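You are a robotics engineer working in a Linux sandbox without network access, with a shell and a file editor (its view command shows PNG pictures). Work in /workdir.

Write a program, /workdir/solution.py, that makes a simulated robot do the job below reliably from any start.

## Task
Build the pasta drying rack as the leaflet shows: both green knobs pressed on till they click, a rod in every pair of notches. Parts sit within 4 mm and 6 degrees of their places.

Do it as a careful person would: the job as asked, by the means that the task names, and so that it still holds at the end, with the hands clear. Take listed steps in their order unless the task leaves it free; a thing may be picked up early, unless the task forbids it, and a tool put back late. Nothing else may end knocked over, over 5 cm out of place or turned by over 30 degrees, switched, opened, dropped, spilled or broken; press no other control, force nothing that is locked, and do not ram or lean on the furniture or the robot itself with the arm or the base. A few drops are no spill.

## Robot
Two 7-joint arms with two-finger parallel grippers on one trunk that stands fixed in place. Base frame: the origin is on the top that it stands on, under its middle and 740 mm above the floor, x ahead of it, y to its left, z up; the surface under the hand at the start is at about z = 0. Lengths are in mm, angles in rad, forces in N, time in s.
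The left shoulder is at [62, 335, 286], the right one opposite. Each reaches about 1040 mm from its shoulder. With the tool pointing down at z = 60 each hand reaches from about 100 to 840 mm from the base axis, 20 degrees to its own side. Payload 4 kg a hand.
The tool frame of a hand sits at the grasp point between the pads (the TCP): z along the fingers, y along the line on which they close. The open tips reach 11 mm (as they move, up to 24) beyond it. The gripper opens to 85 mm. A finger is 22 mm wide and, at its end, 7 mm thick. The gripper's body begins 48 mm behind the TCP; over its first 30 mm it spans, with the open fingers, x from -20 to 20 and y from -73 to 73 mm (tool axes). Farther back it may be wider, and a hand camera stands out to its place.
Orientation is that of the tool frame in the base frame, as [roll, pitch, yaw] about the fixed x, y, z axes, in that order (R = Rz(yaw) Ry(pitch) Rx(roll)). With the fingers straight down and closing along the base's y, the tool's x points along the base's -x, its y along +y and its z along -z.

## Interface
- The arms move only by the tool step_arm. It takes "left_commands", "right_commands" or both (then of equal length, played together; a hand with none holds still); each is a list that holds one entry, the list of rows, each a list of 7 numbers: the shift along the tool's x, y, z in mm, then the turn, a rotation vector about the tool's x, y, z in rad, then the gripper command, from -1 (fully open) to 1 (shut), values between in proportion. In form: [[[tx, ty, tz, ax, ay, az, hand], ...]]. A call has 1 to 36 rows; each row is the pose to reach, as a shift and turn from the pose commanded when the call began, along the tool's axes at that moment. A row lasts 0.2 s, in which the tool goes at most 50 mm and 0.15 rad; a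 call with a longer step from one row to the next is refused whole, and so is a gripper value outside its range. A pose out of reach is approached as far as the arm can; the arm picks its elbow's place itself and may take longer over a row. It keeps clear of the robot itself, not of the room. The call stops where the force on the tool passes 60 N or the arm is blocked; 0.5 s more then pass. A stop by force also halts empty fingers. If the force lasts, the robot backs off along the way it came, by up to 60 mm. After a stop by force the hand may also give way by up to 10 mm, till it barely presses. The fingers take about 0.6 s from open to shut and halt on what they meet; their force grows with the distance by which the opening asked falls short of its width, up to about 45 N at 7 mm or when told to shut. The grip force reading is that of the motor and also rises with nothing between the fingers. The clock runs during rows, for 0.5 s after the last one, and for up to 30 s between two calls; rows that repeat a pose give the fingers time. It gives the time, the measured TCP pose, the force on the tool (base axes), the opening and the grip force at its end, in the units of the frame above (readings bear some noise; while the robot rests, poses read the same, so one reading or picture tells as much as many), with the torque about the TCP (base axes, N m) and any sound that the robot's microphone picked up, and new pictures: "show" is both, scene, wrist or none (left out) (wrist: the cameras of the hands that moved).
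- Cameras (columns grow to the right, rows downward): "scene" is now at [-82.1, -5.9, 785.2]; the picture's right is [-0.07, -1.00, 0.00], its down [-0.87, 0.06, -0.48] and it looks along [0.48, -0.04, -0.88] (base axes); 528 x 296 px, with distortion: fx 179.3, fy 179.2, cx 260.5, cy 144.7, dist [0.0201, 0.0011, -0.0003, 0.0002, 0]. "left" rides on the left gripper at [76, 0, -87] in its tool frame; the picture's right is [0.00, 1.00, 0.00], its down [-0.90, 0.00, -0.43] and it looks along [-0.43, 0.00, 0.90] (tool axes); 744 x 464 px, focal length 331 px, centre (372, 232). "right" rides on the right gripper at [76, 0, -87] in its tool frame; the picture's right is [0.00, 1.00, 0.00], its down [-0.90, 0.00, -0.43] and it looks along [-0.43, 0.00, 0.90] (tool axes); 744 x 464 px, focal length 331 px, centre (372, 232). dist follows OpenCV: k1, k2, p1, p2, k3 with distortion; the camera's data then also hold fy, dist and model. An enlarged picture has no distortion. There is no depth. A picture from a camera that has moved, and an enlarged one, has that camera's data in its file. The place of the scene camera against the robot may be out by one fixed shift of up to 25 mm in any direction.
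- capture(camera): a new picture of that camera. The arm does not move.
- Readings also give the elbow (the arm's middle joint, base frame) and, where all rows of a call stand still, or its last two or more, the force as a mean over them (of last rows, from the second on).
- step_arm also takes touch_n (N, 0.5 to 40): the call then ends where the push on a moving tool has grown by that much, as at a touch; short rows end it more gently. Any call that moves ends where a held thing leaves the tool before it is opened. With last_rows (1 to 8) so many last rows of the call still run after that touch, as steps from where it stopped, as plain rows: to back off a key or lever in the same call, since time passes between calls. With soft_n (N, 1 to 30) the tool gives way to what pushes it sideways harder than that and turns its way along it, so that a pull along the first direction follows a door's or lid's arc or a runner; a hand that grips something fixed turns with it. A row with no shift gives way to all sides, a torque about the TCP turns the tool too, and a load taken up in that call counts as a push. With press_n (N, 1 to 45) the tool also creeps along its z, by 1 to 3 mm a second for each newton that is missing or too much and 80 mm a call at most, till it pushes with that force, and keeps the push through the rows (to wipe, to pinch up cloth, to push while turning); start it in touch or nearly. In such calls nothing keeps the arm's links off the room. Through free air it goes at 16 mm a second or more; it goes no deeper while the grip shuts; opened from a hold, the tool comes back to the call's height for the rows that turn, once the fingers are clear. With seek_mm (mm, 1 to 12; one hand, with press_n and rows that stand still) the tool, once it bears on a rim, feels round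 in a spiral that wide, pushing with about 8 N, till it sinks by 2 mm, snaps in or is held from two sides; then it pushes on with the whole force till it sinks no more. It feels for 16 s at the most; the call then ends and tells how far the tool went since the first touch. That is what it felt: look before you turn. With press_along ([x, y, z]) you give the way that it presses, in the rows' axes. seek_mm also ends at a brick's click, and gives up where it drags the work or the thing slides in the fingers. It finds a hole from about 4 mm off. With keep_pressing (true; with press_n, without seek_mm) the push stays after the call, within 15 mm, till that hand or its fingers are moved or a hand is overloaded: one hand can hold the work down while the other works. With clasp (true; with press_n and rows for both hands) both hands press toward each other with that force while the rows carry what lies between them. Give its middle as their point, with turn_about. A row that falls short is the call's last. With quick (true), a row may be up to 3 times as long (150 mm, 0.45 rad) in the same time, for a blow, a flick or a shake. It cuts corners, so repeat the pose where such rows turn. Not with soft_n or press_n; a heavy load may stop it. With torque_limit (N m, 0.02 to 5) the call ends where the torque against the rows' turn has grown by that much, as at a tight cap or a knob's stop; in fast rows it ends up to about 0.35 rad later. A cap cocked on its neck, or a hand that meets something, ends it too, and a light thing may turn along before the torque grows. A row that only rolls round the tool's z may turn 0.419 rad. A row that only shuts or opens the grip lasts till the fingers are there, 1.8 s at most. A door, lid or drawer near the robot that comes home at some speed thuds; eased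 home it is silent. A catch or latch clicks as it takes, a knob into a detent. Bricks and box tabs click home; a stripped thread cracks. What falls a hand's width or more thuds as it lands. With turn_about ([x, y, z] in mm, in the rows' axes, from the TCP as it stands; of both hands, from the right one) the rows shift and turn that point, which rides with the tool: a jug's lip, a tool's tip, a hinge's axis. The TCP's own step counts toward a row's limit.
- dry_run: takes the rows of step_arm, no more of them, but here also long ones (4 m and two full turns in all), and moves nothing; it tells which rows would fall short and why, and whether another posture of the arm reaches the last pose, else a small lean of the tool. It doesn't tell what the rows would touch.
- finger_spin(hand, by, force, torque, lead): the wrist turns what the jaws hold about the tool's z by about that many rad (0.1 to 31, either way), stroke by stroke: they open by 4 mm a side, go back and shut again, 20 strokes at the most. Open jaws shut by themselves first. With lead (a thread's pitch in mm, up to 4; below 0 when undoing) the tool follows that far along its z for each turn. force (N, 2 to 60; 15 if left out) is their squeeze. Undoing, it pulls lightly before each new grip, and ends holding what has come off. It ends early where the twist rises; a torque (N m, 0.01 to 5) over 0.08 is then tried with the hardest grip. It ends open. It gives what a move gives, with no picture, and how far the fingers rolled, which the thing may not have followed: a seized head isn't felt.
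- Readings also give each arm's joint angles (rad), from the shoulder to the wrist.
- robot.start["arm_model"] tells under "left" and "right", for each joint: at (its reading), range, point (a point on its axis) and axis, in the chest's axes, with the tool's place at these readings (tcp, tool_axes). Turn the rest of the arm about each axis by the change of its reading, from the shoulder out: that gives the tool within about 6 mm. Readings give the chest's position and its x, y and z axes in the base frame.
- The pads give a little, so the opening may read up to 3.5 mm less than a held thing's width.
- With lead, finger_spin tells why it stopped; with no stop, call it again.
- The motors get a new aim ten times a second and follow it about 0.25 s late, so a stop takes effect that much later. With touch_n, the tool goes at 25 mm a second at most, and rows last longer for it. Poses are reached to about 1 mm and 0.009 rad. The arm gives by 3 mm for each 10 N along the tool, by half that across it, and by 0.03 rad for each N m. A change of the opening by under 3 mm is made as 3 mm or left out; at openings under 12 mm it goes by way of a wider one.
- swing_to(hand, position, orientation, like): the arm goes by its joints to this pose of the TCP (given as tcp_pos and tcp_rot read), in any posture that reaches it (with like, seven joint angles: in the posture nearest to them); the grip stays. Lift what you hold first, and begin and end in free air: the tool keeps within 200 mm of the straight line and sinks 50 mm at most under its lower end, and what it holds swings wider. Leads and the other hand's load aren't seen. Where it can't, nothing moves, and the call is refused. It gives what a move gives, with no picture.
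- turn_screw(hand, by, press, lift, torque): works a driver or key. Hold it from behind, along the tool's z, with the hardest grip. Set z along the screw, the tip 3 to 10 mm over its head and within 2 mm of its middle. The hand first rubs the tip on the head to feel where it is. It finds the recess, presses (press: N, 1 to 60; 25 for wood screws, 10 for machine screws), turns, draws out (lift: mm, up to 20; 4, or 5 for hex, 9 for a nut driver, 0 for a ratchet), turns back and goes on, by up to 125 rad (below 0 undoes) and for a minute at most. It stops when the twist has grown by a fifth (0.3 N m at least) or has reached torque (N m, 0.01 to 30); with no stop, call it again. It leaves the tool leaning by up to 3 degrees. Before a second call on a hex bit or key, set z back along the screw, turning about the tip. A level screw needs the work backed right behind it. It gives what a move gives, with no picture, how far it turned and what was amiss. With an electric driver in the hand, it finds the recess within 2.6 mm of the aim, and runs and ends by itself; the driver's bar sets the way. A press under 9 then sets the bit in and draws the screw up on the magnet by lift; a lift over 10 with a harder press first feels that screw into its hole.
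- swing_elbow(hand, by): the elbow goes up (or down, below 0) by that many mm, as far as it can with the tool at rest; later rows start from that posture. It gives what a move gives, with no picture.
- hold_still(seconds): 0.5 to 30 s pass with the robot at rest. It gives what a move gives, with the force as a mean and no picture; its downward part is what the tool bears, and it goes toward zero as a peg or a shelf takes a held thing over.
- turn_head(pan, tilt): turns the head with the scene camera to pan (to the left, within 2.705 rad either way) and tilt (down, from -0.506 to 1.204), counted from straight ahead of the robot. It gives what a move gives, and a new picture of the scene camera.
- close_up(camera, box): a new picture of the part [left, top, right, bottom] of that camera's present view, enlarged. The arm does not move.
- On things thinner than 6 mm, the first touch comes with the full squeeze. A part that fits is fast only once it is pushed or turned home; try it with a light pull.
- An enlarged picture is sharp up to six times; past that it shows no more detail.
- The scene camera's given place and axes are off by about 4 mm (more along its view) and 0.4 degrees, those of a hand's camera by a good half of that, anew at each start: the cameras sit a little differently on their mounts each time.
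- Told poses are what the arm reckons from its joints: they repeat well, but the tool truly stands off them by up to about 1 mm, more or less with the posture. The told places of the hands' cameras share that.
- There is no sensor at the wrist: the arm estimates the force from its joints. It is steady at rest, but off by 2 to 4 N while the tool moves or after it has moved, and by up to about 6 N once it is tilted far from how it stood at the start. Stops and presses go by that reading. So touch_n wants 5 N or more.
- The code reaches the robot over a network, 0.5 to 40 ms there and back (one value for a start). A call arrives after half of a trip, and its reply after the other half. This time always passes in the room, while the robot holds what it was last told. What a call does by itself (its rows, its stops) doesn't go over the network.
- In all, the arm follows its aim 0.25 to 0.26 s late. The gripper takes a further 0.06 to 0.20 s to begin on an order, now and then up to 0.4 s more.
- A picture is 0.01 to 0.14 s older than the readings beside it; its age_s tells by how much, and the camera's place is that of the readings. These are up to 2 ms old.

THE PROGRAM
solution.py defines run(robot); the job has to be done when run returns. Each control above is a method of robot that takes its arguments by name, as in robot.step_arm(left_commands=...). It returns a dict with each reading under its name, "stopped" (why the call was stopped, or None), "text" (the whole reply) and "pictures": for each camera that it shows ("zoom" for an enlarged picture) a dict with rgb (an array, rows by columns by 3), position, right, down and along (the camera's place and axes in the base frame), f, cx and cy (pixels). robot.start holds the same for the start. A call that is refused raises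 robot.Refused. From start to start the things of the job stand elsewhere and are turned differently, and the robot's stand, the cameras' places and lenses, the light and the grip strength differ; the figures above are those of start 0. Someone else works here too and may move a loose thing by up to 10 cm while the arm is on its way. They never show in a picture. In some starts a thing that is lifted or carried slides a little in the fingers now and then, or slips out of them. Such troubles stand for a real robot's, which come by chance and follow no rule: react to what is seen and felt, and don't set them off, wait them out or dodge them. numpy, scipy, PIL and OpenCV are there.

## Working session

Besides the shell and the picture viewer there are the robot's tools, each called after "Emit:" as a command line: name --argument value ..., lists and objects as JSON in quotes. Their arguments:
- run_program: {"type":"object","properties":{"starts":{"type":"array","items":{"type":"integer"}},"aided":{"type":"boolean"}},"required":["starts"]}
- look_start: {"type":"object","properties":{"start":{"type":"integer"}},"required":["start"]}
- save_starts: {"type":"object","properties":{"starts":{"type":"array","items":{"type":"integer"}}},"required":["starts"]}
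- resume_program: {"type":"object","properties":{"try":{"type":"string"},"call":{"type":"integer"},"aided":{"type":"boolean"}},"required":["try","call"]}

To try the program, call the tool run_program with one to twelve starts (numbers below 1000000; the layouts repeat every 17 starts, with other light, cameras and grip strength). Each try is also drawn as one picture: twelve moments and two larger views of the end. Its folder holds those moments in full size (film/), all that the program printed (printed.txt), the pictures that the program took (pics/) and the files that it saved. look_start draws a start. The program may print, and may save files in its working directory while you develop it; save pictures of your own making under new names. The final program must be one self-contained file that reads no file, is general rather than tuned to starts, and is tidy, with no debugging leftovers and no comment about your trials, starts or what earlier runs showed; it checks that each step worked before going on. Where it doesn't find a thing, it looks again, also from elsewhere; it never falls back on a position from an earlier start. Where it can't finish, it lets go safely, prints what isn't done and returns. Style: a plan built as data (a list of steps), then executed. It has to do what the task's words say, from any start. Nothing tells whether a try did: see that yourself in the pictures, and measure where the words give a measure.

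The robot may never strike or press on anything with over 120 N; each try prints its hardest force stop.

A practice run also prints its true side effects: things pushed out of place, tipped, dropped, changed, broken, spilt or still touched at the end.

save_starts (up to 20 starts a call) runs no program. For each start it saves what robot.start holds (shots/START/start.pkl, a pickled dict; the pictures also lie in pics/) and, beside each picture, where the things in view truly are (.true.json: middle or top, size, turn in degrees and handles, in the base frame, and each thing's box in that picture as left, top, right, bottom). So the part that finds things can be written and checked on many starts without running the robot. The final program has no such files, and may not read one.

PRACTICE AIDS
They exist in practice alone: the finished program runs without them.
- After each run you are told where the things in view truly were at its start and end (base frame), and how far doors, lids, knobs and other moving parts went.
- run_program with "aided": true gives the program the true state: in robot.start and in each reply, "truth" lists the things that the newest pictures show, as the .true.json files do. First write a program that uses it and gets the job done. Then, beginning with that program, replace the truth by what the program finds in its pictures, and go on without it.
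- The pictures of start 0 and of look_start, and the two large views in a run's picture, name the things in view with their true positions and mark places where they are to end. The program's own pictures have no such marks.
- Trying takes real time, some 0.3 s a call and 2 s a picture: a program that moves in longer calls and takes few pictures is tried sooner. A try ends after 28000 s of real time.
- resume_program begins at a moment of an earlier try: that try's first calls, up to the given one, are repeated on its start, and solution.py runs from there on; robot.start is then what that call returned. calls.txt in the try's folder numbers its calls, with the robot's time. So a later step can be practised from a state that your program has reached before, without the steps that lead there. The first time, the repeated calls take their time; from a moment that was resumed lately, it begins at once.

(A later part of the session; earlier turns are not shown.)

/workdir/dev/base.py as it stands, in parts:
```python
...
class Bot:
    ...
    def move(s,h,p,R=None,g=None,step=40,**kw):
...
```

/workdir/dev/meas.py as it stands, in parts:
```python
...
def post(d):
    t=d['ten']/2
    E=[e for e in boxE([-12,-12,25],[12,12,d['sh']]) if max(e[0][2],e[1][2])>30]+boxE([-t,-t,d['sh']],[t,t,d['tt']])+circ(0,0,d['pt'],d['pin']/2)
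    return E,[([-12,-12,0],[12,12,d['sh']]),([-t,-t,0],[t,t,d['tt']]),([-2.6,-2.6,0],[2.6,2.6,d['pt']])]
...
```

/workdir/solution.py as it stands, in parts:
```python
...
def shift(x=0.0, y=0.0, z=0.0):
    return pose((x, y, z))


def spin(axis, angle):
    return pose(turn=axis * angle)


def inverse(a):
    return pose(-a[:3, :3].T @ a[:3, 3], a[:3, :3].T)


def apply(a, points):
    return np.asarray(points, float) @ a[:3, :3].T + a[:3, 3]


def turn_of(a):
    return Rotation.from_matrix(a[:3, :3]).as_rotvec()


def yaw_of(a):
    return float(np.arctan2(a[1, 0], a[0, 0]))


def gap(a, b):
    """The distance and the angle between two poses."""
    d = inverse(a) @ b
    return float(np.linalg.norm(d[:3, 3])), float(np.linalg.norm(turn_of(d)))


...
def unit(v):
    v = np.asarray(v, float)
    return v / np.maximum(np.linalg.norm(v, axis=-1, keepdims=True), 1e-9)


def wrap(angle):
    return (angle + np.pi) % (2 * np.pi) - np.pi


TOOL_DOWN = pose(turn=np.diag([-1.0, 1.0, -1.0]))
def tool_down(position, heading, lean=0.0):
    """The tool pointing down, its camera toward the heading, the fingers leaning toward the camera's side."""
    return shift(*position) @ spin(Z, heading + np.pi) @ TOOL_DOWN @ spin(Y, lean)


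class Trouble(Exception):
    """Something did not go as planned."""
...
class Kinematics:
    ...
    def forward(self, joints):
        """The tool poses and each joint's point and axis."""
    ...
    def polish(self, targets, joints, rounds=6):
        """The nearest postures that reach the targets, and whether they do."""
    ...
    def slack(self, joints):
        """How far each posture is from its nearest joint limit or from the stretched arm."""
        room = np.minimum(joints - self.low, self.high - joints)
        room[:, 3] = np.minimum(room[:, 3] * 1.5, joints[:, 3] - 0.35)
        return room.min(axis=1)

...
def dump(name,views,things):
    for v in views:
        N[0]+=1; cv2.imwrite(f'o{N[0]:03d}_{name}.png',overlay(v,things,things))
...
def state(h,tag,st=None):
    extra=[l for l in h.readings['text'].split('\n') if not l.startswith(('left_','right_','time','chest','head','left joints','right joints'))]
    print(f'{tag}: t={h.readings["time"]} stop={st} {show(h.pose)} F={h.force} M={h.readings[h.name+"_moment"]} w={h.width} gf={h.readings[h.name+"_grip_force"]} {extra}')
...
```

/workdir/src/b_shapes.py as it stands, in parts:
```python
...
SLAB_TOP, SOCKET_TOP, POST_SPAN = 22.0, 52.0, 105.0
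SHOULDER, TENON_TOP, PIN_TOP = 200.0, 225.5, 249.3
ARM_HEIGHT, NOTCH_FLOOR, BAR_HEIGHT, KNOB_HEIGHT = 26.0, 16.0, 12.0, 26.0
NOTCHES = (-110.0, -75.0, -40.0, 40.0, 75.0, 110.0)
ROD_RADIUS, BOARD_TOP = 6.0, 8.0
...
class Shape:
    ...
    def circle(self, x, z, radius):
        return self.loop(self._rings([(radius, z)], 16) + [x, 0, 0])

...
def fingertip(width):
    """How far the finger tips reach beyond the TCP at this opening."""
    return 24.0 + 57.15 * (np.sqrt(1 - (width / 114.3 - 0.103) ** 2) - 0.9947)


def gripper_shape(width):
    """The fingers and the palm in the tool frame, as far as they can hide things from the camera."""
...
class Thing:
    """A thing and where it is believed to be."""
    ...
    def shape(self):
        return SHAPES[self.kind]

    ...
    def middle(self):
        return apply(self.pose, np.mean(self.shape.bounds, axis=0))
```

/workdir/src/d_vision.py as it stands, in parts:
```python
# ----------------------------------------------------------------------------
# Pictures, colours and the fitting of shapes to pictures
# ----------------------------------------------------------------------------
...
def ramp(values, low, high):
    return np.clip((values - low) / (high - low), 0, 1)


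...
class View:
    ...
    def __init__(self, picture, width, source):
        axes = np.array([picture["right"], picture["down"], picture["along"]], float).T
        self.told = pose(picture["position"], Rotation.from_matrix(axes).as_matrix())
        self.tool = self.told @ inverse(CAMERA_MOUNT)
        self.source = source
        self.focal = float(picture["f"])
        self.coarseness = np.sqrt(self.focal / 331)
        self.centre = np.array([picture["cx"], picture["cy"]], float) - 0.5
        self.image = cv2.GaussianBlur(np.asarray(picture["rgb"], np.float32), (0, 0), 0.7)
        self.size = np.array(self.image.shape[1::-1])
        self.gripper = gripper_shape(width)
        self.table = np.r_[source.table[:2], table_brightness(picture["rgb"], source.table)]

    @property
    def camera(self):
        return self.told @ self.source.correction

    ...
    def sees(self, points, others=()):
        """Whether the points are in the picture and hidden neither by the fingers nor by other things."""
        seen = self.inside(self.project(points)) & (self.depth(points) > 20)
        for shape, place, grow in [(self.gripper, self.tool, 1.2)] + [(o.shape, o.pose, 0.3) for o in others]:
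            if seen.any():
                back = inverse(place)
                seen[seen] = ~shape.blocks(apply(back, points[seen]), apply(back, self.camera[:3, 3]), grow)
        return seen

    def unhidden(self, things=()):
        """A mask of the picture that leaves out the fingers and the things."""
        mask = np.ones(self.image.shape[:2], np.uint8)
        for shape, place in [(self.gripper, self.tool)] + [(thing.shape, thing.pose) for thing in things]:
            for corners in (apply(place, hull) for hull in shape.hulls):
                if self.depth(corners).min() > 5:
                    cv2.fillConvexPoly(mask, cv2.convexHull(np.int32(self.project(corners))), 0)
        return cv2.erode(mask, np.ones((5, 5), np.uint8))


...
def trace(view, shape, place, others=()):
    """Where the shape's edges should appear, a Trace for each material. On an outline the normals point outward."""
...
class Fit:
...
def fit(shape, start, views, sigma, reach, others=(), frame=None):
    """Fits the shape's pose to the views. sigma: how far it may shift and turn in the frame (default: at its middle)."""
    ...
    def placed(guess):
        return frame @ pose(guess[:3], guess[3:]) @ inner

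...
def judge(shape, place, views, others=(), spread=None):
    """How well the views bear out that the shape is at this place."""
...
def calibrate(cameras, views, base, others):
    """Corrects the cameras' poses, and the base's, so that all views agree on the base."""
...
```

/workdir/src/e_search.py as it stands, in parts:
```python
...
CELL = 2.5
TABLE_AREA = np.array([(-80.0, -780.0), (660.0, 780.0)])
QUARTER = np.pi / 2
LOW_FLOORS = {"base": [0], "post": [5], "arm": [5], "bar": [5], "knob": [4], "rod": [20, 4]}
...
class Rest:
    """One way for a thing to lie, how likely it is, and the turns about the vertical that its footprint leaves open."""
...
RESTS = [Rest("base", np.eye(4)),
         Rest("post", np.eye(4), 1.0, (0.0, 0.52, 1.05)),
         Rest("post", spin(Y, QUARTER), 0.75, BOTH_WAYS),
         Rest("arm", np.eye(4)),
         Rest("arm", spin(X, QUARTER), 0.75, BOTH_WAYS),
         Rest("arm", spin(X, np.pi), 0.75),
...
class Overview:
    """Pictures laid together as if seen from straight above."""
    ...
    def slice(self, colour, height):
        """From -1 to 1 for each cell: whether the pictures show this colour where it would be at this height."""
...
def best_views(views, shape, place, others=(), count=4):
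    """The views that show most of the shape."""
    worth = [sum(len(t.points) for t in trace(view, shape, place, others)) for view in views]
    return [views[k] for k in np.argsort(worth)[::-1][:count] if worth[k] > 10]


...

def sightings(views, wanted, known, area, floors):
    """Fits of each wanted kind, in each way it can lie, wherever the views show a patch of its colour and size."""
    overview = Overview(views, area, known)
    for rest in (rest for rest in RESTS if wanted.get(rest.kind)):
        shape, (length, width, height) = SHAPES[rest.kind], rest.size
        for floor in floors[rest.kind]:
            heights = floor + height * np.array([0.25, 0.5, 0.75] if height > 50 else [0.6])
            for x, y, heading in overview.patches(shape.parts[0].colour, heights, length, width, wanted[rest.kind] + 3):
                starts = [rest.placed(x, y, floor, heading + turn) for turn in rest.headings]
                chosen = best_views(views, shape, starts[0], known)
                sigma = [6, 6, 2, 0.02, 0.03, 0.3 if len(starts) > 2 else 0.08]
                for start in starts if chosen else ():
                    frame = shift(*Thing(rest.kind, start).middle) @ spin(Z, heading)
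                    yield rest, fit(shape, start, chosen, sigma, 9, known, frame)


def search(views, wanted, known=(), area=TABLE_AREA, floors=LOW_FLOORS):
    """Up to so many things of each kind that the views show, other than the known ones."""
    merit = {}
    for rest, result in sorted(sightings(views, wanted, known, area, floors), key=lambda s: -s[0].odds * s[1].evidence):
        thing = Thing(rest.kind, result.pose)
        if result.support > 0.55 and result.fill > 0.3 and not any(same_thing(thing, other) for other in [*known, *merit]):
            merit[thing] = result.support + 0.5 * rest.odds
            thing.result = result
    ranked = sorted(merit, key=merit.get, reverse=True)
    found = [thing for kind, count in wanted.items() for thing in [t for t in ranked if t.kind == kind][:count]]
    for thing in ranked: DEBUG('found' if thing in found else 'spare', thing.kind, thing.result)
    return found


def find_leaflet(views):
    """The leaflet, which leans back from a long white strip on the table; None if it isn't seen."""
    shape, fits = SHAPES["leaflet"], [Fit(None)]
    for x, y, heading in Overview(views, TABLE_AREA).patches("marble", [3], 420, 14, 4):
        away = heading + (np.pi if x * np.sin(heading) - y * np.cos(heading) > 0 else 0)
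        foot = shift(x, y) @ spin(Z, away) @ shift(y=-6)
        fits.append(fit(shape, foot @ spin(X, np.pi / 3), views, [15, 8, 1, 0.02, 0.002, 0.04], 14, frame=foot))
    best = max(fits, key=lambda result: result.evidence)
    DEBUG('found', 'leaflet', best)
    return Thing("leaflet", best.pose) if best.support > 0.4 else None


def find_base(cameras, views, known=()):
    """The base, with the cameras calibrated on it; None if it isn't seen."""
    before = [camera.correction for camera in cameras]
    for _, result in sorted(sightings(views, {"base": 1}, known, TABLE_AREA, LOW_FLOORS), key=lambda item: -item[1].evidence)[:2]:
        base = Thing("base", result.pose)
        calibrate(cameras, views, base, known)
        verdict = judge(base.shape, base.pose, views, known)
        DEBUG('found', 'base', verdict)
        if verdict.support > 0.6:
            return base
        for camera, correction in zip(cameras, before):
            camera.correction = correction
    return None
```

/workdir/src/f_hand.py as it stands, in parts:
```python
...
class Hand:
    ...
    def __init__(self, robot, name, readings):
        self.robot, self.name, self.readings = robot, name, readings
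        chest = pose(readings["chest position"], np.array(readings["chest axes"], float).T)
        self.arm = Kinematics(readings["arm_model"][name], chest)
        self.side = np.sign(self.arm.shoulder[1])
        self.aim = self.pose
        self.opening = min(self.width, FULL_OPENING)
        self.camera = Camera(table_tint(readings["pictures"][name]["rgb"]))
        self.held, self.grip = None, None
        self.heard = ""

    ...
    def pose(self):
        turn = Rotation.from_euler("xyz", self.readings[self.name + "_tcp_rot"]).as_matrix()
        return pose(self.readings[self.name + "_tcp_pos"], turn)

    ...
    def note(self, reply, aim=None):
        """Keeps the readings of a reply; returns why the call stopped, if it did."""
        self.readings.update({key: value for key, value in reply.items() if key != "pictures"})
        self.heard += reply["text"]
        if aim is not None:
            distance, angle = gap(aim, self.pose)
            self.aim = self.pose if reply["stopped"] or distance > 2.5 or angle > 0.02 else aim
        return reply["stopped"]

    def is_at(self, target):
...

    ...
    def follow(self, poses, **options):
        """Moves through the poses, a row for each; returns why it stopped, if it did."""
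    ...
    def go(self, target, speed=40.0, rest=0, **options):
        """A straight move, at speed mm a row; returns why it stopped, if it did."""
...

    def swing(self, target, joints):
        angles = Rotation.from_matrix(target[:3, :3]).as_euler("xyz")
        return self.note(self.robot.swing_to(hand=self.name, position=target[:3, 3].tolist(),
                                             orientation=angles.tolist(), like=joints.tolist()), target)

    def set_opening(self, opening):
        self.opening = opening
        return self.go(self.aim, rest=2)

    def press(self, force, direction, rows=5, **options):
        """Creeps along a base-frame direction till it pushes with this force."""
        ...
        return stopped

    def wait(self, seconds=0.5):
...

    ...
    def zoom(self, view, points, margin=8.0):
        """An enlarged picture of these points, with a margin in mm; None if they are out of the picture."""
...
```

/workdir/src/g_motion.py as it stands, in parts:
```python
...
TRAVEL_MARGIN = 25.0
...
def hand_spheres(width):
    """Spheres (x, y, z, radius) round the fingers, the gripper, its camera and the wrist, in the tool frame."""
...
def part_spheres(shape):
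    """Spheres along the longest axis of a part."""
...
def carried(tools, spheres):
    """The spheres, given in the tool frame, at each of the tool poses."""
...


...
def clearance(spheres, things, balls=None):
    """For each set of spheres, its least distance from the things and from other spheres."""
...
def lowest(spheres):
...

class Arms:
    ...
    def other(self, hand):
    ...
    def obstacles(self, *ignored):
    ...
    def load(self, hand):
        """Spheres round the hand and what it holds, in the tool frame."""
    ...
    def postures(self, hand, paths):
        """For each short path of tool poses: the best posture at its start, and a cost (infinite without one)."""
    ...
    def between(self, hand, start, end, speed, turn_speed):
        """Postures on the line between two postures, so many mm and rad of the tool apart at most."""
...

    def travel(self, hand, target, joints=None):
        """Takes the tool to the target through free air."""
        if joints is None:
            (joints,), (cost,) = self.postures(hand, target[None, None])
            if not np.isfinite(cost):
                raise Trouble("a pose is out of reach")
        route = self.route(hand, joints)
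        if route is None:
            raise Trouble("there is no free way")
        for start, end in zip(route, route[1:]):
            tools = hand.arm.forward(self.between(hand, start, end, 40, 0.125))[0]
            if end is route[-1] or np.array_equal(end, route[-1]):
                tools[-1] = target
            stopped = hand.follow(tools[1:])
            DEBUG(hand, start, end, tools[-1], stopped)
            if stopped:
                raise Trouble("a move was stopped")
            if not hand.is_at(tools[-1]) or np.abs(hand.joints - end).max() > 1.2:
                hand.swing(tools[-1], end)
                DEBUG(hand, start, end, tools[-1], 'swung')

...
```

```bash
cd /workdir && python3 - <<'EOF'
p='/workdir/src/d_vision.py'; s=open(p).read()
s=s.replace('''        self.gripper = gripper_shape(width)
''','''        self.gripper = gripper_shape(width)
        self.load = []
''')
s=s.replace('''[(o.shape, o.pose, 0.3) for o in others]:''','''[(o.shape, o.pose, 0.3) for o in [*self.load, *others]]:''')
s=s.replace('''[(thing.shape, thing.pose) for thing in things]:''','''[(thing.shape, thing.pose) for thing in [*self.load, *things]]:''')
open(p,'w').write(s)

p='/workdir/src/b_shapes.py'; s=open(p).read()
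s=s.replace('''        return apply(self.pose, np.mean(self.shape.bounds, axis=0))''','''        return apply(self.pose, np.mean(self.shape.bounds, axis=0))

    @property
    def axis(self):
        """The direction of its greatest length."""
        return self.pose[:3, np.ptp(self.shape.bounds, axis=0).argmax()]

    @property
    def is_long(self):
        return np.ptp(self.shape.bounds, axis=0).max() > 100

    @property
    def bottom(self):
        return apply(self.pose, np.concatenate(self.shape.hulls))[:, 2].min()''')
open(p,'w').write(s)

p='/workdir/src/e_search.py'; s=open(p).read()
old=s[s.index("                sigma = [6, 6, 2, 0.02"):s.index("def search(")]
s=s.replace(old,'''                for start in starts if chosen else ():
                    yield rest, fit_resting(Thing(rest.kind, start), chosen, known)


''')
s=s.replace('''def sightings(''','''def fit_resting(thing, views, others):
    """Fits a thing that stands or lies on something, keeping it level but for the slope of a long one."""
    lying = thing.is_long and abs(thing.axis[2]) < 0.7
    frame = shift(*thing.middle) @ spin(Z, np.arctan2(thing.axis[1], thing.axis[0]))
    sigma = [6, 6, 2.5, 0.002, 0.03, 0.08] if lying else [6, 6, 2.5, 0.002, 0.002, 0.3]
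    return fit(thing.shape, thing.pose, views, sigma, 9, others, frame)


def slid(thing, distances):
    """The thing as it is and, if it is long, moved along its length: its ends are all that shows such a move."""
    return [Thing(thing.kind, shift(*thing.axis * d) @ thing.pose) for d in [0, *distances] if thing.is_long or d == 0]


def sightings(''')
s=s.replace('''            thing.result = result
''','''            DEBUG('sight', thing, result)
''').replace('''    found = [thing for kind, count in wanted.items() for thing in [t for t in ranked if t.kind == kind][:count]]
    for thing in ranked: DEBUG('found' if thing in found else 'spare', thing.kind, thing.result)
    return found
''','''    return [thing for kind, count in wanted.items() for thing in [t for t in ranked if t.kind == kind][:count]]
''').replace("DEBUG('found', 'leaflet', best)","DEBUG('fit', 'leaflet', best)").replace("DEBUG('found', 'base', verdict)","DEBUG('fit', 'base', verdict)")
open(p,'w').write(s)

p='/workdir/src/f_hand.py'; s=open(p).read()
s=s.replace('''        self.heard += reply["text"]
''','''        self.heard += reply["text"]
        DEBUG('reply', self, reply)
''')
old=s[s.index("    def swing("):s.index("    def set_opening")]
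s=s.replace(old,'''    def move(self, target, speed=40.0, rest=0):
        """A straight move that has to get there."""
        if self.go(target, speed, rest) or not self.is_at(target):
            raise Trouble("a move fell short")

    def swing(self, target, joints):
        """A move by the joints, into the posture nearest to the given one."""
        angles = Rotation.from_matrix(target[:3, :3]).as_euler("xyz")
        try:
            reply = self.robot.swing_to(hand=self.name, position=target[:3, 3].tolist(),
                                        orientation=angles.tolist(), like=joints.tolist())
        except self.robot.Refused as refusal:
            raise Trouble("the arm found no way") from refusal
        if self.note(reply, target):
            raise Trouble("a move was stopped")

    def can_reach(self, targets):
        """The posture in which the arm, going on from its present one, reaches the last target; None if it can't."""
        joints = self.joints[None]
        for target in targets:
            joints, reached = self.arm.polish(target[None], joints, rounds=8)
            if not reached[0] or self.arm.slack(joints)[0] < 0.05:
                return None
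        return joints[0]

''')
s=s.replace('''        self.held, self.grip = None, None
''','''        self.held, self.grasp, self.grip = None, None, None
''')
open(p,'w').write(s)

p='/workdir/src/g_motion.py'; s=open(p).read()
old=s[s.index("    def travel("):]
s=s.replace(old,'''    def travel(self, hand, target, joints=None, onward=()):
        """Takes the tool to the target through free air, into a posture from which it can reach the onward poses."""
        if joints is None:
            (joints,), (cost,) = self.postures(hand, np.array([[target, *onward]]))
            if not np.isfinite(cost):
                raise Trouble("a pose is out of reach")
        distance, angle = gap(hand.pose, target)
        near = distance < 260 and angle < 0.6 and hand.can_reach([target, *onward]) is not None
        route = self.route(hand, hand.can_reach([target]) if near else joints)
        if route is None:
            raise Trouble("there is no free way")
        DEBUG('route', hand, route)
        for leg, (start, end) in enumerate(zip(route, route[1:]), 2):
            tools = hand.arm.forward(self.between(hand, start, end, 40, 0.125))[0]
            if leg == len(route):
                tools[-1] = target
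            if hand.follow(tools[1:]):
                raise Trouble("a move was stopped")
            if not hand.is_at(tools[-1]):
                hand.swing(tools[-1], end)
        if hand.can_reach(onward or [target]) is None:
            hand.swing(target, joints)

    def park(self, hand):
        """Takes a hand out of the other one's way."""
        spot = tool_down((130, 670 * hand.side, 400), 0.6 * hand.side)
        if not hand.is_at(spot):
            self.travel(hand, spot)

    def rate(self, hand, paths, opening, ignored, floor):
        """For each path of tool poses: a cost (infinite if the hand would touch or not reach), and its first posture."""
        spheres = carried(paths.reshape(-1, 4, 4), hand_spheres(opening))
        room = clearance(spheres, self.obstacles(*ignored), self.stands).reshape(len(paths), -1).min(axis=1)
        height = lowest(spheres).reshape(len(paths), -1).min(axis=1)
        free = (room > 0.5) & (height > floor + 0.8)
        cost, joints = np.full(len(paths), np.inf), np.zeros((len(paths), 7))
        if free.any():
            joints[free], cost[free] = self.postures(hand, paths[free])
        turning = 0.12 * np.abs(joints - hand.joints)[:, 4:].max(axis=1)
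        return cost + 4 * ramp(-room, -14, 0) + 0.7 * (height < BOARD_TOP + 1) + turning, joints
''')
open(p,'w').write(s)
EOF
cat > src/h_plan.py <<'EOF'
# ----------------------------------------------------------------------------
# How each kind of part is handled, and the plan
# ----------------------------------------------------------------------------


@dataclass(eq=False)
class Grasp:
    """The pads close along the frame's y over the point (x, z), the finger tips reaching depth beyond it.

    A grasp that is not final serves only to set the part down in a better way.
    """
    point: tuple
    depth: float
    width: float
    lean: float = 0.0
    cost: float = 0.0
    final: bool = True
    frame: np.ndarray = field(default_factory=lambda: np.eye(4))

    @property
    def tool(self):
        """The tool's pose in the part's frame."""
        return (self.frame @ shift(self.point[0], 0, self.point[1]) @ TOOL_DOWN @ spin(Y, self.lean)
                @ shift(z=self.depth - fingertip(self.width)))

    @property
    def opening(self):
        return self.width + 13


def end_grasps(width, height):
    """Slanting grasps near the end of a stick, from each of its four sides."""
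    return [Grasp((92, 10 - (height, width)[k % 2] / 2 + 5), 8, (width, height)[k % 2], 0.87, 1.0, False,
                  shift(z=height / 2) @ spin(X, k * QUARTER)) for k in range(4)]


@dataclass
class Handling:
    """grasps: the ways to hold a part. symmetry: how many turns about its z leave it as it is.
    entry: how far above its seat it meets its mates. play: how far off it may be and still go in.
    looks: where it is held (toward the camera, aside, above the seat) while the camera sees it and its mates.
    marks: its own points that are looked at closely. rests: how to set it down, the better way first.
    push: the force by which it is felt to be home. drop: from how far above its seat it is let go instead.
    """
    grasps: list
    symmetry: int
    entry: float
    play: float
    looks: list
    marks: list
    rests: list
    push: float = 10.0
    drop: float = 0.0

    @property
    def turns(self):
        return [spin(Z, 2 * np.pi * k / self.symmetry) for k in range(self.symmetry)]


UPRIGHT, ON_END = np.eye(4), spin(Y, -QUARTER)
HANDLING = {
    "post": Handling(
        [Grasp((0, 192), 8.4, 24), Grasp((0, 190), 9, 24, 0.26, 1.0), Grasp((0, 190), 9, 24, -0.26, 0.8),
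         Grasp((0, 190), 9, 24, -0.44, 1.6), Grasp((-3, 180), 7, 24, -0.61, 2.5), Grasp((-3, 140), 8, 24, -0.8, 1.0, False)],
        symmetry=4, entry=30, play=2.0, looks=[(-15, 25, 75), (0, 0, 45)], marks=[(0, 0, 0), (0, 0, 60)], rests=[UPRIGHT]),
    "arm": Handling(
        [Grasp((0, 13), 8.6, 22), Grasp((57, 13), 8.6, 22, 0, 0.5), Grasp((92, 13), 8.6, 22, 0, 1.8),
         *(Grasp((x, 13), 7, 22, lean, 1.2 + x / 60) for x in (0, 57, 92) for lean in (-0.35, 0.35)), *end_grasps(22, 26)],
        symmetry=2, entry=49.5, play=2.0, looks=[(0, -35, 85), (0, 32, 62)], marks=[(-30, 0, 26), (0, 0, 26)],
        rests=[UPRIGHT, ON_END]),
    "bar": Handling(
        [Grasp((-30, 6), 3.4, 22), Grasp((-60, 6), 3.4, 22, 0, 0.8), Grasp((-30, 6), 1, 22, 0.3, 1.5),
         Grasp((-30, 6), 1, 22, -0.3, 1.5), Grasp((30, 6), 3.4, 22, 0, 0.5, False), *end_grasps(22, 12)],
        symmetry=2, entry=23.5, play=1.3, looks=[(-190, -28, 55), (0, 28, 36)], marks=[(-120, 0, 12), (-95, 0, 12)],
        rests=[UPRIGHT, ON_END], push=8.0),
    "knob": Handling(
        [Grasp((0, 20), 13.6, 25), Grasp((0, 20), 11, 25, 0.35, 1.5), Grasp((0, 20), 11, 25, -0.35, 1.5),
         Grasp((-2.6, 18), 7.5, 25, -0.61, 1.0, False), Grasp((0, 3), 4.5, 18, -2.18, 1.0, False)],
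        symmetry=24, entry=11, play=1.2, looks=[(-60, 0, 48), (0, 0, 39)], marks=[(0, 0, 5), (0, 0, 21)],
        rests=[UPRIGHT, spin(Y, 1.42)], push=6.0),
    "rod": Handling(
        [Grasp((-50, 0), 7, 12), Grasp((-50, 0), 4.5, 12, 0, 0.6), Grasp((-70, 0), 4.5, 12, 0, 1.2),
         *(Grasp((-50, 0), 1.8, 12, lean, 2.5) for lean in (-0.3, 0.3)), Grasp((20, 0), 4.5, 12, 0, 0.5, False)],
        symmetry=2, entry=10, play=2.0, looks=[(-200, 0, 65), (0, 0, 40)], marks=[(-135, 0, 0), (-110, 0, 0)],
        rests=[UPRIGHT], push=6.0, drop=2.5),
}


@dataclass
class Step:
    """A part of this kind goes to this point of its mate, or midway between these points of its two mates."""
    name: str
    kind: str
    mates: tuple
    point: tuple
    turn: float = 0.0
    clicks: bool = False

    def mouths(self, built):
        """Where the part first meets each mate."""
        return np.array([apply(built[mate].pose, self.point + HANDLING[self.kind].entry * Z) for mate in self.mates])

    def goal(self, built):
        mouths = self.mouths(built)
        heading = yaw_of(built["base"].pose) if len(mouths) == 1 else np.arctan2(*(mouths[1] - mouths[0])[1::-1])
        return shift(*mouths.mean(axis=0) - HANDLING[self.kind].entry * Z) @ spin(Z, heading + self.turn)


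# The rods go to the two sides by turns, so that the rack stays balanced.
PLAN = [
    Step("post 1", "post", ("base",), (-POST_SPAN, 0, SLAB_TOP)),
    Step("post 2", "post", ("base",), (POST_SPAN, 0, SLAB_TOP)),
    Step("arm 1", "arm", ("post 1",), (0, 0, SHOULDER), turn=QUARTER),
    Step("arm 2", "arm", ("post 2",), (0, 0, SHOULDER), turn=QUARTER),
    Step("tie bar", "bar", ("post 1", "post 2"), (0, 0, SHOULDER + ARM_HEIGHT)),
    Step("knob 1", "knob", ("post 1",), (0, 0, SHOULDER + ARM_HEIGHT + BAR_HEIGHT + 0.5), clicks=True),
    Step("knob 2", "knob", ("post 2",), (0, 0, SHOULDER + ARM_HEIGHT + BAR_HEIGHT + 0.5), clicks=True),
    *(Step(f"rod {number}", "rod", ("arm 1", "arm 2"), (notch, 0, NOTCH_FLOOR + ROD_RADIUS))
      for number, notch in enumerate(sorted(NOTCHES, key=abs), 1)),
]
EOF
cat > src/i_workshop.py <<'EOF'
# ----------------------------------------------------------------------------
# Keeping track of where everything is
# ----------------------------------------------------------------------------

# Where the left hand looks from (x, y, z, heading); the right hand mirrors it.
VANTAGES = [(300, 560, 380, 1.57), (410, 350, 370, 1.57), (400, 330, 380, 0), (250, 130, 380, 1.0), (400, 90, 370, -1.57)]
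MORE_VANTAGES = [(450, 600, 400, 0.6), (330, 450, 420, -0.7), (470, 180, 400, 0.3), (150, 60, 420, 0.5), (330, 0, 430, -2.2)]
RACK_TOP = SLAB_TOP + SHOULDER + ARM_HEIGHT
HIGH_FLOORS = {"post": [24], "arm": [24], "bar": [24, RACK_TOP], "knob": [24, RACK_TOP + 6], "rod": [34, RACK_TOP - 5]}


class Workshop(Arms):
    """The arms, with what they know of the rack and of the loose parts."""

    def __init__(self, robot):
        super().__init__(robot)
        self.built = {}
        self.views = []

    def loose(self, kind):
        taken = [*self.built.values(), *(hand.held for hand in self.hands)]
        return [thing for thing in self.things if thing.kind == kind and thing not in taken]

    def missing(self):
        """How many parts of each kind are unaccounted for."""
        counts = {kind: sum(step.kind == kind for step in PLAN) - sum(t.kind == kind for t in self.things) for kind in HANDLING}
        return {kind: count for kind, count in counts.items() if count > 0}

    def around(self, *ignored):
        """The things that may hide another in a picture."""
        held = [hand.held for hand in self.hands]
        return [thing for thing in self.obstacles(*ignored, *held) if thing.kind not in ("unseen", "wall")]

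    def look(self, hand, *targets, margin=14.0):
        """A picture, and an enlarged one of each set of points that it shows."""
        view = hand.look()
        zooms = [hand.zoom(view, points, margin) for points in targets]
        return [view] + [zoom for zoom in zooms if zoom is not None]

    def tour(self, vantages):
        """Pictures from the vantage points of both hands."""
        views = []
        for hand in sorted(self.hands, key=lambda hand: (hand.held is not None, hand.side)):
            self.park(self.other(hand))
            rise = max((self.load(hand)[:, 2:].sum(axis=1)).max() - 60, 0)
            for x, y, z, heading in vantages if hand.side > 0 else vantages[::-1]:
                hand.opening = 0 if hand.held else 24
                try:
                    self.travel(hand, tool_down((x, y * hand.side, z + rise), heading * hand.side))
                except Trouble:
                    continue
                views.append(hand.look())
                views[-1].load = [Thing(hand.held.kind, hand.pose @ hand.grip)] if hand.held else []
        return views

    def survey(self):
        """Finds everything anew; where something isn't seen, looks from other places too."""
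        self.views = []
        for vantages in (VANTAGES, MORE_VANTAGES):
            self.views += self.tour(vantages)
            if self.find_rack():
                self.find_parts()
                if not self.missing():
                    return
        if not self.built:
            raise Trouble("the base isn't seen")

    def find_rack(self):
        """Finds the base, and on it what has been built."""
        if not self.built:
            base = find_base([hand.camera for hand in self.hands], self.views)
            self.built = {"base": base} if base else {}
            return base is not None
        base, *parts = self.built.values()
        places = [base.pose] + [result.pose for _, result in sightings(self.views, {"base": 1}, (), TABLE_AREA, LOW_FLOORS)]
        trials = []
        for place in places:
            place = place if abs(wrap(yaw_of(place) - yaw_of(base.pose))) < QUARTER else place @ spin(Z, np.pi)
            level = shift(*place[:2, 3]) @ spin(Z, yaw_of(place))
            moved = [Thing(part.kind, level @ inverse(base.pose) @ part.pose) for part in parts]
            trials.append(fit(base.shape, level, self.views, [5, 5, 0.3, 0.001, 0.001, 0.03], 7, moved))
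        best = max(trials, key=lambda result: result.evidence)
        DEBUG('fit', 'base again', best)
        if best.support < 0.5:
            return False
        change = best.pose @ inverse(base.pose)
        for thing in self.built.values():
            thing.pose = change @ thing.pose
        for step in PLAN:
            part = self.built.get(step.name)
            if part:
                others = [thing for thing in self.built.values() if thing is not part]
                result = fit(part.shape, part.pose, best_views(self.views, part.shape, part.pose, others),
                             [3, 3, 1.5, 0.01, 0.01, 0.03], 6, others)
                DEBUG('fit', step.name + ' again', result)
                if result.support < 0.42 or not all(mate in self.built for mate in step.mates):
                    del self.built[step.name]
        return True

    def find_parts(self):
        """Finds the leaflet and the loose parts."""
        fixtures = [thing for thing in self.things if thing.kind in ("wall", "holder", "leaflet")]
        leaflet = find_leaflet(self.views)
        if leaflet:
            fixtures = [thing for thing in fixtures if thing.kind != "leaflet"] + [leaflet]
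        self.things = fixtures + list(self.built.values()) + [hand.held for hand in self.hands if hand.held]
        for floors in (LOW_FLOORS, HIGH_FLOORS):
            if self.missing():
                self.things += search(self.views, self.missing(), self.around(), floors=floors)
        if not any(thing.kind == "holder" for thing in self.things):
            self.things += [Thing("holder", post.pose.copy()) for post in self.loose("post") if post.axis[2] > 0.9]
        DEBUG('things', self)

    def tune_cameras(self):
        """Calibrates the hand cameras finely, on the base seen from close by and from several sides."""
        base, views = self.built["base"], list(self.views)
        for hand in self.hands:
            self.park(self.other(hand))
            headings = np.arange(-np.pi, np.pi, 0.26)
            poses = np.array([tool_down((*base.pose[:2, 3], 190), heading) @ shift(x=-15) for heading in headings])
            cost, joints = self.rate(hand, poses[:, None], hand.opening, (), 0)
            cost[self.room(hand, joints) < TRAVEL_MARGIN] = np.inf
            usable = [k for k in np.argsort(joints[:, 6]) if cost[k] < cost.min() + 1.5]
            for k in dict.fromkeys(usable[::max(len(usable) // 3, 1)][:3] + usable[-1:]):
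                try:
                    self.travel(hand, poses[k], joints[k])
                except Trouble:
                    continue
                views.append(hand.look())
        result = fit(base.shape, base.pose, views[len(self.views):], [3, 3, 0.3, 0.001, 0.001, 0.02], 5, self.around(base))
        if result.support < 0.5:
            raise Trouble("the base isn't where it was")
        calibrate([hand.camera for hand in self.hands], views, base, self.around(base))
        DEBUG('cameras', self, views)
EOF
cat > src/j_builder.py <<'EOF'
# ----------------------------------------------------------------------------
# Picking up, turning over and putting in place
# ----------------------------------------------------------------------------

HOVER, LIFT = 95.0, 40.0
NUDGES = [(0, 0), (0, 0), (1, 0), (-1, 0), (0, 1), (0, -1)]
MATE_SLACK = {"base": [3, 3, 0.4, 0.001, 0.001, 0.02], "post": [0.7, 0.7, 0.7, 0.02, 0.02, 0.03],
              "arm": [3, 3, 0.7, 0.015, 0.02, 0.04]}


def displaced(tool, offset):
    """The tool pose moved level toward its camera's side, aside and up."""
    aside = unit(tool[:3, 1] * [1, 1, 0])
    return shift(*np.dot(offset, [np.cross(Z, aside), aside, Z])) @ tool


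@dataclass
class Choice:
    """A way to take a thing: the tool's path (two looks, the way in, the lift) and the posture at its start."""
    cost: float
    hand: Hand
    thing: Thing
    grasp: Grasp
    path: np.ndarray
    joints: np.ndarray
    spot: np.ndarray = None


class Builder(Workshop):
    """Carries out steps of the plan."""

    def __init__(self, robot):
        super().__init__(robot)
        self.setbacks = 0

    def cheapest(self, cost):
        """The index of the least cost. After setbacks chance has a say, so that the same thing isn't tried again."""
        cost = cost + self.setbacks * self.random.uniform(0, 1, len(cost))
        return int(cost.argmin()), float(cost.min())

    def way_to_take(self, hand, thing, grasp):
        """The best way for this hand to take the thing by this grasp."""
        turns = HANDLING[thing.kind].turns
        if thing.kind == "bar":
            turns = turns + [turn @ shift(z=BAR_HEIGHT) @ spin(X, np.pi) for turn in turns]
        tools = [tool for tool in (thing.pose @ turn @ grasp.tool for turn in turns) if tool[2, 2] < -0.5 and abs(tool[2, 1]) < 0.2]
        paths = np.array([[tool @ shift(0, aside, -HOVER - 10), *(tool @ shift(z=-back) for back in np.linspace(HOVER, 0, 5)),
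                           shift(z=LIFT) @ tool] for tool in tools for aside in (-50, 50)])
        if not len(paths):
            return Choice(np.inf, hand, thing, grasp, None, None)
        cost, joints = self.rate(hand, paths, grasp.opening, [thing], min(thing.bottom, BOARD_TOP))
        best, least = self.cheapest(cost)
        return Choice(least + grasp.cost, hand, thing, grasp, paths[best], joints[best])

    def way_to_fit(self, hand, step, grasp, grip, part):
        """The best way to bring a part, so gripped, to its seat: cost, the part's turn there, path and first posture."""
        handling, goal = HANDLING[step.kind], step.goal(self.built)
        offsets = handling.looks + [(0, 0, handling.entry), (0, 0, 0)]
        paths = np.array([[displaced(goal @ turn @ inverse(grip), offset) for offset in offsets] for turn in handling.turns])
        cost, joints = self.rate(hand, paths, grasp.opening, [part], 0)
        best, least = self.cheapest(cost)
        return least, handling.turns[best], paths[best], joints[best]

    def free_spots(self, near):
        """Places of bare table, away from everything, the nearest first."""
        bare = cv2.erode(cv2.blur(Overview(self.views, TABLE_AREA).slice("table", 0), (5, 5)), np.ones((25, 25)))
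        spots = np.array([(x, y, 20.0, 0.0) for x in range(120, 500, 35) for y in range(-630, 631, 35)])
        columns, rows = ((spots[:, :2] - TABLE_AREA[0]) / CELL).astype(int).T
        room = clearance(spots[:, None], self.things, self.stands)
        worth = 250 * bare[rows, columns] + 3 * np.minimum(room, 110) - 0.25 * np.linalg.norm(spots[:, :2] - near[:2], axis=1)
        return [spots[k, :2] for k in np.argsort(-worth)[:14] if room[k] > 45 and bare[rows[k], columns[k]] > -0.3]

    def way_to_set_down(self, hand, part, grasp, grip, turn, spots):
        """The best way to set a part, so gripped, down turned like this: cost, its pose there and the posture above."""
        rest, others = Rest(part.kind, turn), self.obstacles(part)
        places = np.array([rest.placed(*spot, 0, heading) @ twin for spot in spots for heading in np.arange(12) * np.pi / 6
                           for twin in HANDLING[part.kind].turns])
        tools = places @ inverse(grip)
        usable = (tools[:, 2, 2] < -0.55) & (np.abs(tools[:, 2, 1]) < 0.1)
        if part.kind == "knob" and turn is UPRIGHT:
            usable &= np.arange(len(places)) % HANDLING["knob"].symmetry == 0
        usable[usable] = clearance(carried(places[usable], part_spheres(part.shape)), others, self.stands) > 35
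        if not usable.any():
            return np.inf, None, None
        places, tools = places[usable], tools[usable]
        raised = np.maximum(1.5 - lowest(carried(tools, hand_spheres(grasp.width))), 0)
        places[:, 2, 3] += raised
        paths = np.array([[shift(z=60) @ tool, tool, tool @ shift(z=-60)] for tool in places @ inverse(grip)])
        cost, joints = self.rate(hand, paths, grasp.opening, [part], -5)
        best, least = self.cheapest(np.where(raised < 5, cost, np.inf) + np.flatnonzero(usable) / len(usable))
        return least, places[best], joints[best]

    def choose(self, step, hands, things):
        """The best way to take one of the things to its seat or, if there is none, to a better place on the table."""
        handling, choices = HANDLING[step.kind], []
        for hand, grasp in itertools.product(hands, (grasp for grasp in handling.grasps if grasp.final)):
            choice = min((self.way_to_take(hand, thing, grasp) for thing in things), key=lambda c: c.cost)
            if np.isfinite(choice.cost):
                choice.cost += self.way_to_fit(hand, step, grasp, inverse(grasp.tool), choice.thing)[0]
                choices.append(choice)
        for turn in handling.rests:
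            if any(np.isfinite(choice.cost) for choice in choices):
                break
            takes = sorted((self.way_to_take(*way) for way in itertools.product(hands, things, handling.grasps)), key=lambda c: c.cost)
            for choice in [choice for choice in takes if np.isfinite(choice.cost)][:6]:
                cost, _, _ = self.way_to_set_down(choice.hand, choice.thing, choice.grasp, inverse(choice.grasp.tool),
                                                  turn, self.free_spots(choice.thing.middle))
                choice.cost, choice.spot = choice.cost + cost, turn
                choices.append(choice)
        best = min(choices, key=lambda choice: choice.cost, default=None)
        if best is None or not np.isfinite(best.cost):
            raise Trouble(f"no {step.kind} can be taken")
        DEBUG('choice', best)
        return best

    def examine(self, choice):
        """Looks at a thing from the two places above it and corrects its pose."""
        hand, thing, views = choice.hand, choice.thing, []
        self.park(self.other(hand))
        hand.opening = choice.grasp.opening
        for k in (0, 1):
            self.travel(hand, choice.path[k], None if k else choice.joints, list(choice.path[k + 1:]))
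            views += self.look(hand, *([] if thing.is_long else [thing.middle]), margin=30)
        starts = [(1.0, start) for start in slid(thing, (-9, 9))] if thing.is_long else [
            (rest.odds, Thing(thing.kind, rest.placed(*thing.middle[:2], thing.bottom, heading)))
            for rest in RESTS if rest.kind == thing.kind for heading in rest.headings]
        results = [(odds, fit_resting(start, views, self.around(thing))) for odds, start in starts]
        result = max(results, key=lambda item: item[0] * item[1].evidence)[1]
        DEBUG('fit', 'examine ' + thing.kind, result, thing, views, self.around(thing))
        if not result.good:
            raise Trouble(f"the {thing.kind} isn't where it was")
        thing.pose = result.pose

    def take(self, step):
        """Picks up a part for the step; returns the choice made."""
        things = self.loose(step.kind)
        if not things:
            raise Trouble(f"no {step.kind} is seen")
        choice = self.choose(step, self.hands, things)
        for _ in range(3):
            self.examine(choice)
            hand, thing = choice.hand, choice.thing
            again = self.way_to_take(hand, thing, choice.grasp)
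            if np.isfinite(again.cost):
                choice.path, choice.joints = again.path, again.joints
                break
            choice = self.choose(step, self.hands, things)
        else:
            raise Trouble(f"the {step.kind} can't be taken")
        tool = choice.path[-2]
        self.travel(hand, choice.path[1], choice.joints, list(choice.path[2:]))
        hand.move(tool @ shift(z=-42), speed=25)
        hand.go(tool, touch_n=9)
        if gap(hand.pose, tool)[0] > 5:
            raise Trouble("the fingers met something")
        if gap(hand.aim, tool)[0] > 0.1:
            hand.go(shift(z=1.5) @ hand.aim)
        hand.set_opening(0)
        if not -4 < hand.width - choice.grasp.width < 3:
            hand.set_opening(choice.grasp.opening)
            raise Trouble(f"the {step.kind} wasn't caught")
        hand.held, hand.grasp = thing, choice.grasp
        hand.grip = shift(*(inverse(hand.pose) @ tool)[:3, 3] * [1, 0, 1]) @ inverse(choice.grasp.tool)
        hand.move(shift(z=LIFT) @ hand.aim, speed=14)
        self.check_hold(hand)
        return choice

    def check_hold(self, hand):
        """Raises if the part has left the fingers."""
        if hand.held and hand.width < hand.grasp.width - 6:
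            self.things.remove(hand.held)
            hand.held = None
            raise Trouble("the part has slipped out")

    def measure_grip(self, hand, views):
        """Corrects where the part sits in the fingers: it may have slid or swivelled between the pads."""
        self.check_hold(hand)
        part, tool = hand.held, views[0].tool
        part.pose, pads = tool @ hand.grip, tool @ shift(z=12)
        swivel = 0.04 if part.is_long else 0.015
        trials = [(start.pose, [3, 0.7, 3, 0.004, swivel, 0.006], 5) for start in slid(part, (-12, -6, 6, 12))]
        wider = [(pads @ spin(Y, angle) @ inverse(pads) @ start.pose, [6, 0.7, 6, 0.004, 0.08, 0.006], 9)
                 for start in slid(part, (-28, -14, 14, 28)) for angle in (0, -0.12, 0.12, -0.26, 0.26)]
        for starts, enough in ((trials, 0.8), (trials + wider, 0.6)):
            result = max((fit(part.shape, start, views, sigma, reach, frame=pads) for start, sigma, reach in starts),
                         key=lambda result: result.evidence)
            DEBUG('fit', 'held ' + part.kind, result, part, views, [], tool)
            if result.good and result.support > enough:
                part.pose, hand.grip = result.pose, inverse(tool) @ result.pose
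                for view in views:
                    view.load = [Thing(part.kind, part.pose)]
                return
        raise Trouble(f"the {part.kind} isn't seen in the fingers")

    def measure_mates(self, step, views):
        for mate in (self.built[name] for name in step.mates):
            result = fit(mate.shape, mate.pose, views, MATE_SLACK[mate.kind], 6, self.around(mate), mate.pose)
            DEBUG('fit', 'mate ' + mate.kind, result, mate, views, self.around(mate))
            if not result.good:
                raise Trouble(f"the {mate.kind} isn't where it was")
            mate.pose = result.pose

    def align(self, hand, place):
        """Brings the held part to a pose, correcting the tool's position till the readings agree."""
        hand.move(place @ inverse(hand.grip), speed=20, rest=1)
        for _ in range(3):
            error = (place - hand.pose @ hand.grip)[:2, 3]
            if np.abs(error).max() < 0.55:
                break
            hand.move(shift(*error) @ hand.aim, rest=1)

    def insert(self, hand, step):
        """Lowers the held part onto its mates, looking and trying again till it is home."""
        handling = HANDLING[step.kind]
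        self.park(self.other(hand))
        cost, turn, path, joints = self.way_to_fit(hand, step, hand.grasp, hand.grip, hand.held)
        if not np.isfinite(cost):
            raise Trouble("the seat can't be reached with this grip")
        for nudge in NUDGES:
            views = []
            for k, offset in enumerate(handling.looks):
                spot = displaced(step.goal(self.built) @ turn @ inverse(hand.grip), offset)
                self.travel(hand, spot, joints if k == 0 else None, list(path[k + 1:]))
                mouth = min(step.mouths(self.built), key=lambda point: np.linalg.norm(point - apply(spot, (60, 0, 40))))
                seen = self.look(hand, [mouth, mouth - 10 * Z], apply(hand.pose @ hand.grip, handling.marks), margin=18)
                self.measure_grip(hand, seen)
                views += seen
            self.measure_mates(step, views)
            seat = shift(*np.multiply(nudge, 0.8 * handling.play)) @ step.goal(self.built) @ turn
            hand.move(displaced(seat @ inverse(hand.grip), (0, 0, handling.looks[-1][2])), speed=25)
            self.align(hand, shift(z=handling.entry + 4) @ seat)
            above = hand.aim
            hand.go(shift(z=(handling.drop or -3) - handling.entry - 4) @ above, touch_n=handling.push)
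            self.check_hold(hand)
            short = (hand.pose @ hand.grip - seat)[2, 3]
            DEBUG('insert', step, hand, seat, short)
            if short < handling.drop + min(handling.entry / 2, 6):
                return
            hand.move(shift(z=8) @ above, speed=12)
        raise Trouble(f"the {step.kind} doesn't go in")

    def press_home(self, hand):
        """Presses down, harder each time; returns whether a click was heard."""
        hand.heard = ""
        for force in (18, 25, 32):
            hand.press(force, -Z, rows=8)
            if "snap" in hand.heard or "click" in hand.heard:
                return True
        return False

    def let_go(self, hand):
        """Opens the fingers and draws them back along themselves."""
        hand.held.pose = hand.pose @ hand.grip
        hand.held = None
        hand.set_opening(hand.grasp.opening)
        hand.move(hand.aim @ shift(z=-60), speed=15)

    def set_down(self, hand, turns):
        """Sets the held part down on the bare table, in the first of these ways that can be reached."""
        part, spots = hand.held, self.free_spots(hand.pose[:3, 3])
        self.park(self.other(hand))
        for turn in turns:
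            cost, place, joints = self.way_to_set_down(hand, part, hand.grasp, hand.grip, turn, spots)
            if np.isfinite(cost):
                break
        else:
            raise Trouble("there is no place to set the part down")
        self.travel(hand, shift(z=60) @ place @ inverse(hand.grip), joints, [place @ inverse(hand.grip)])
        try:
            self.measure_grip(hand, self.look(hand, apply(hand.pose @ hand.grip, HANDLING[part.kind].marks), margin=18))
        except Trouble:
            if not hand.held:
                raise
        DEBUG('setdown', hand, place)
        hand.go(shift(z=30) @ place @ inverse(hand.grip), speed=20)
        hand.go(shift(z=-34) @ hand.aim, touch_n=6)
        self.check_hold(hand)
        self.let_go(hand)
        part.pose = shift(z=-Thing(part.kind, place).bottom) @ place

    def confirm(self, hand, step, part):
        """Looks whether the part that was let go sits in its place; if it is off, it counts as loose."""
        goal = step.goal(self.built)
        self.built[step.name], part.pose = part, goal
        hand.go(hand.aim @ shift(z=-25))
        views = self.look(hand, *([] if part.is_long else [part.middle]), margin=20)
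        result = max((fit(part.shape, start.pose, views, [3, 3, 1.5, 0.01, 0.02, 0.04], 5, self.around(part))
                      for start in slid(part, (-7, 7) if part.kind == "rod" else ())), key=lambda result: result.evidence)
        DEBUG('fit', 'placed ' + step.name, result, part, views, self.around(part))
        if not result.good:
            raise Trouble(f"{step.name} isn't seen in its place")
        part.pose = result.pose
        error = inverse(goal) @ part.pose
        if np.abs(error[:2, 3]).max() > 3 or error[2, 3] > 5 or np.linalg.norm(turn_of(error)) > 0.09:
            del self.built[step.name]

    def carry_out(self, step):
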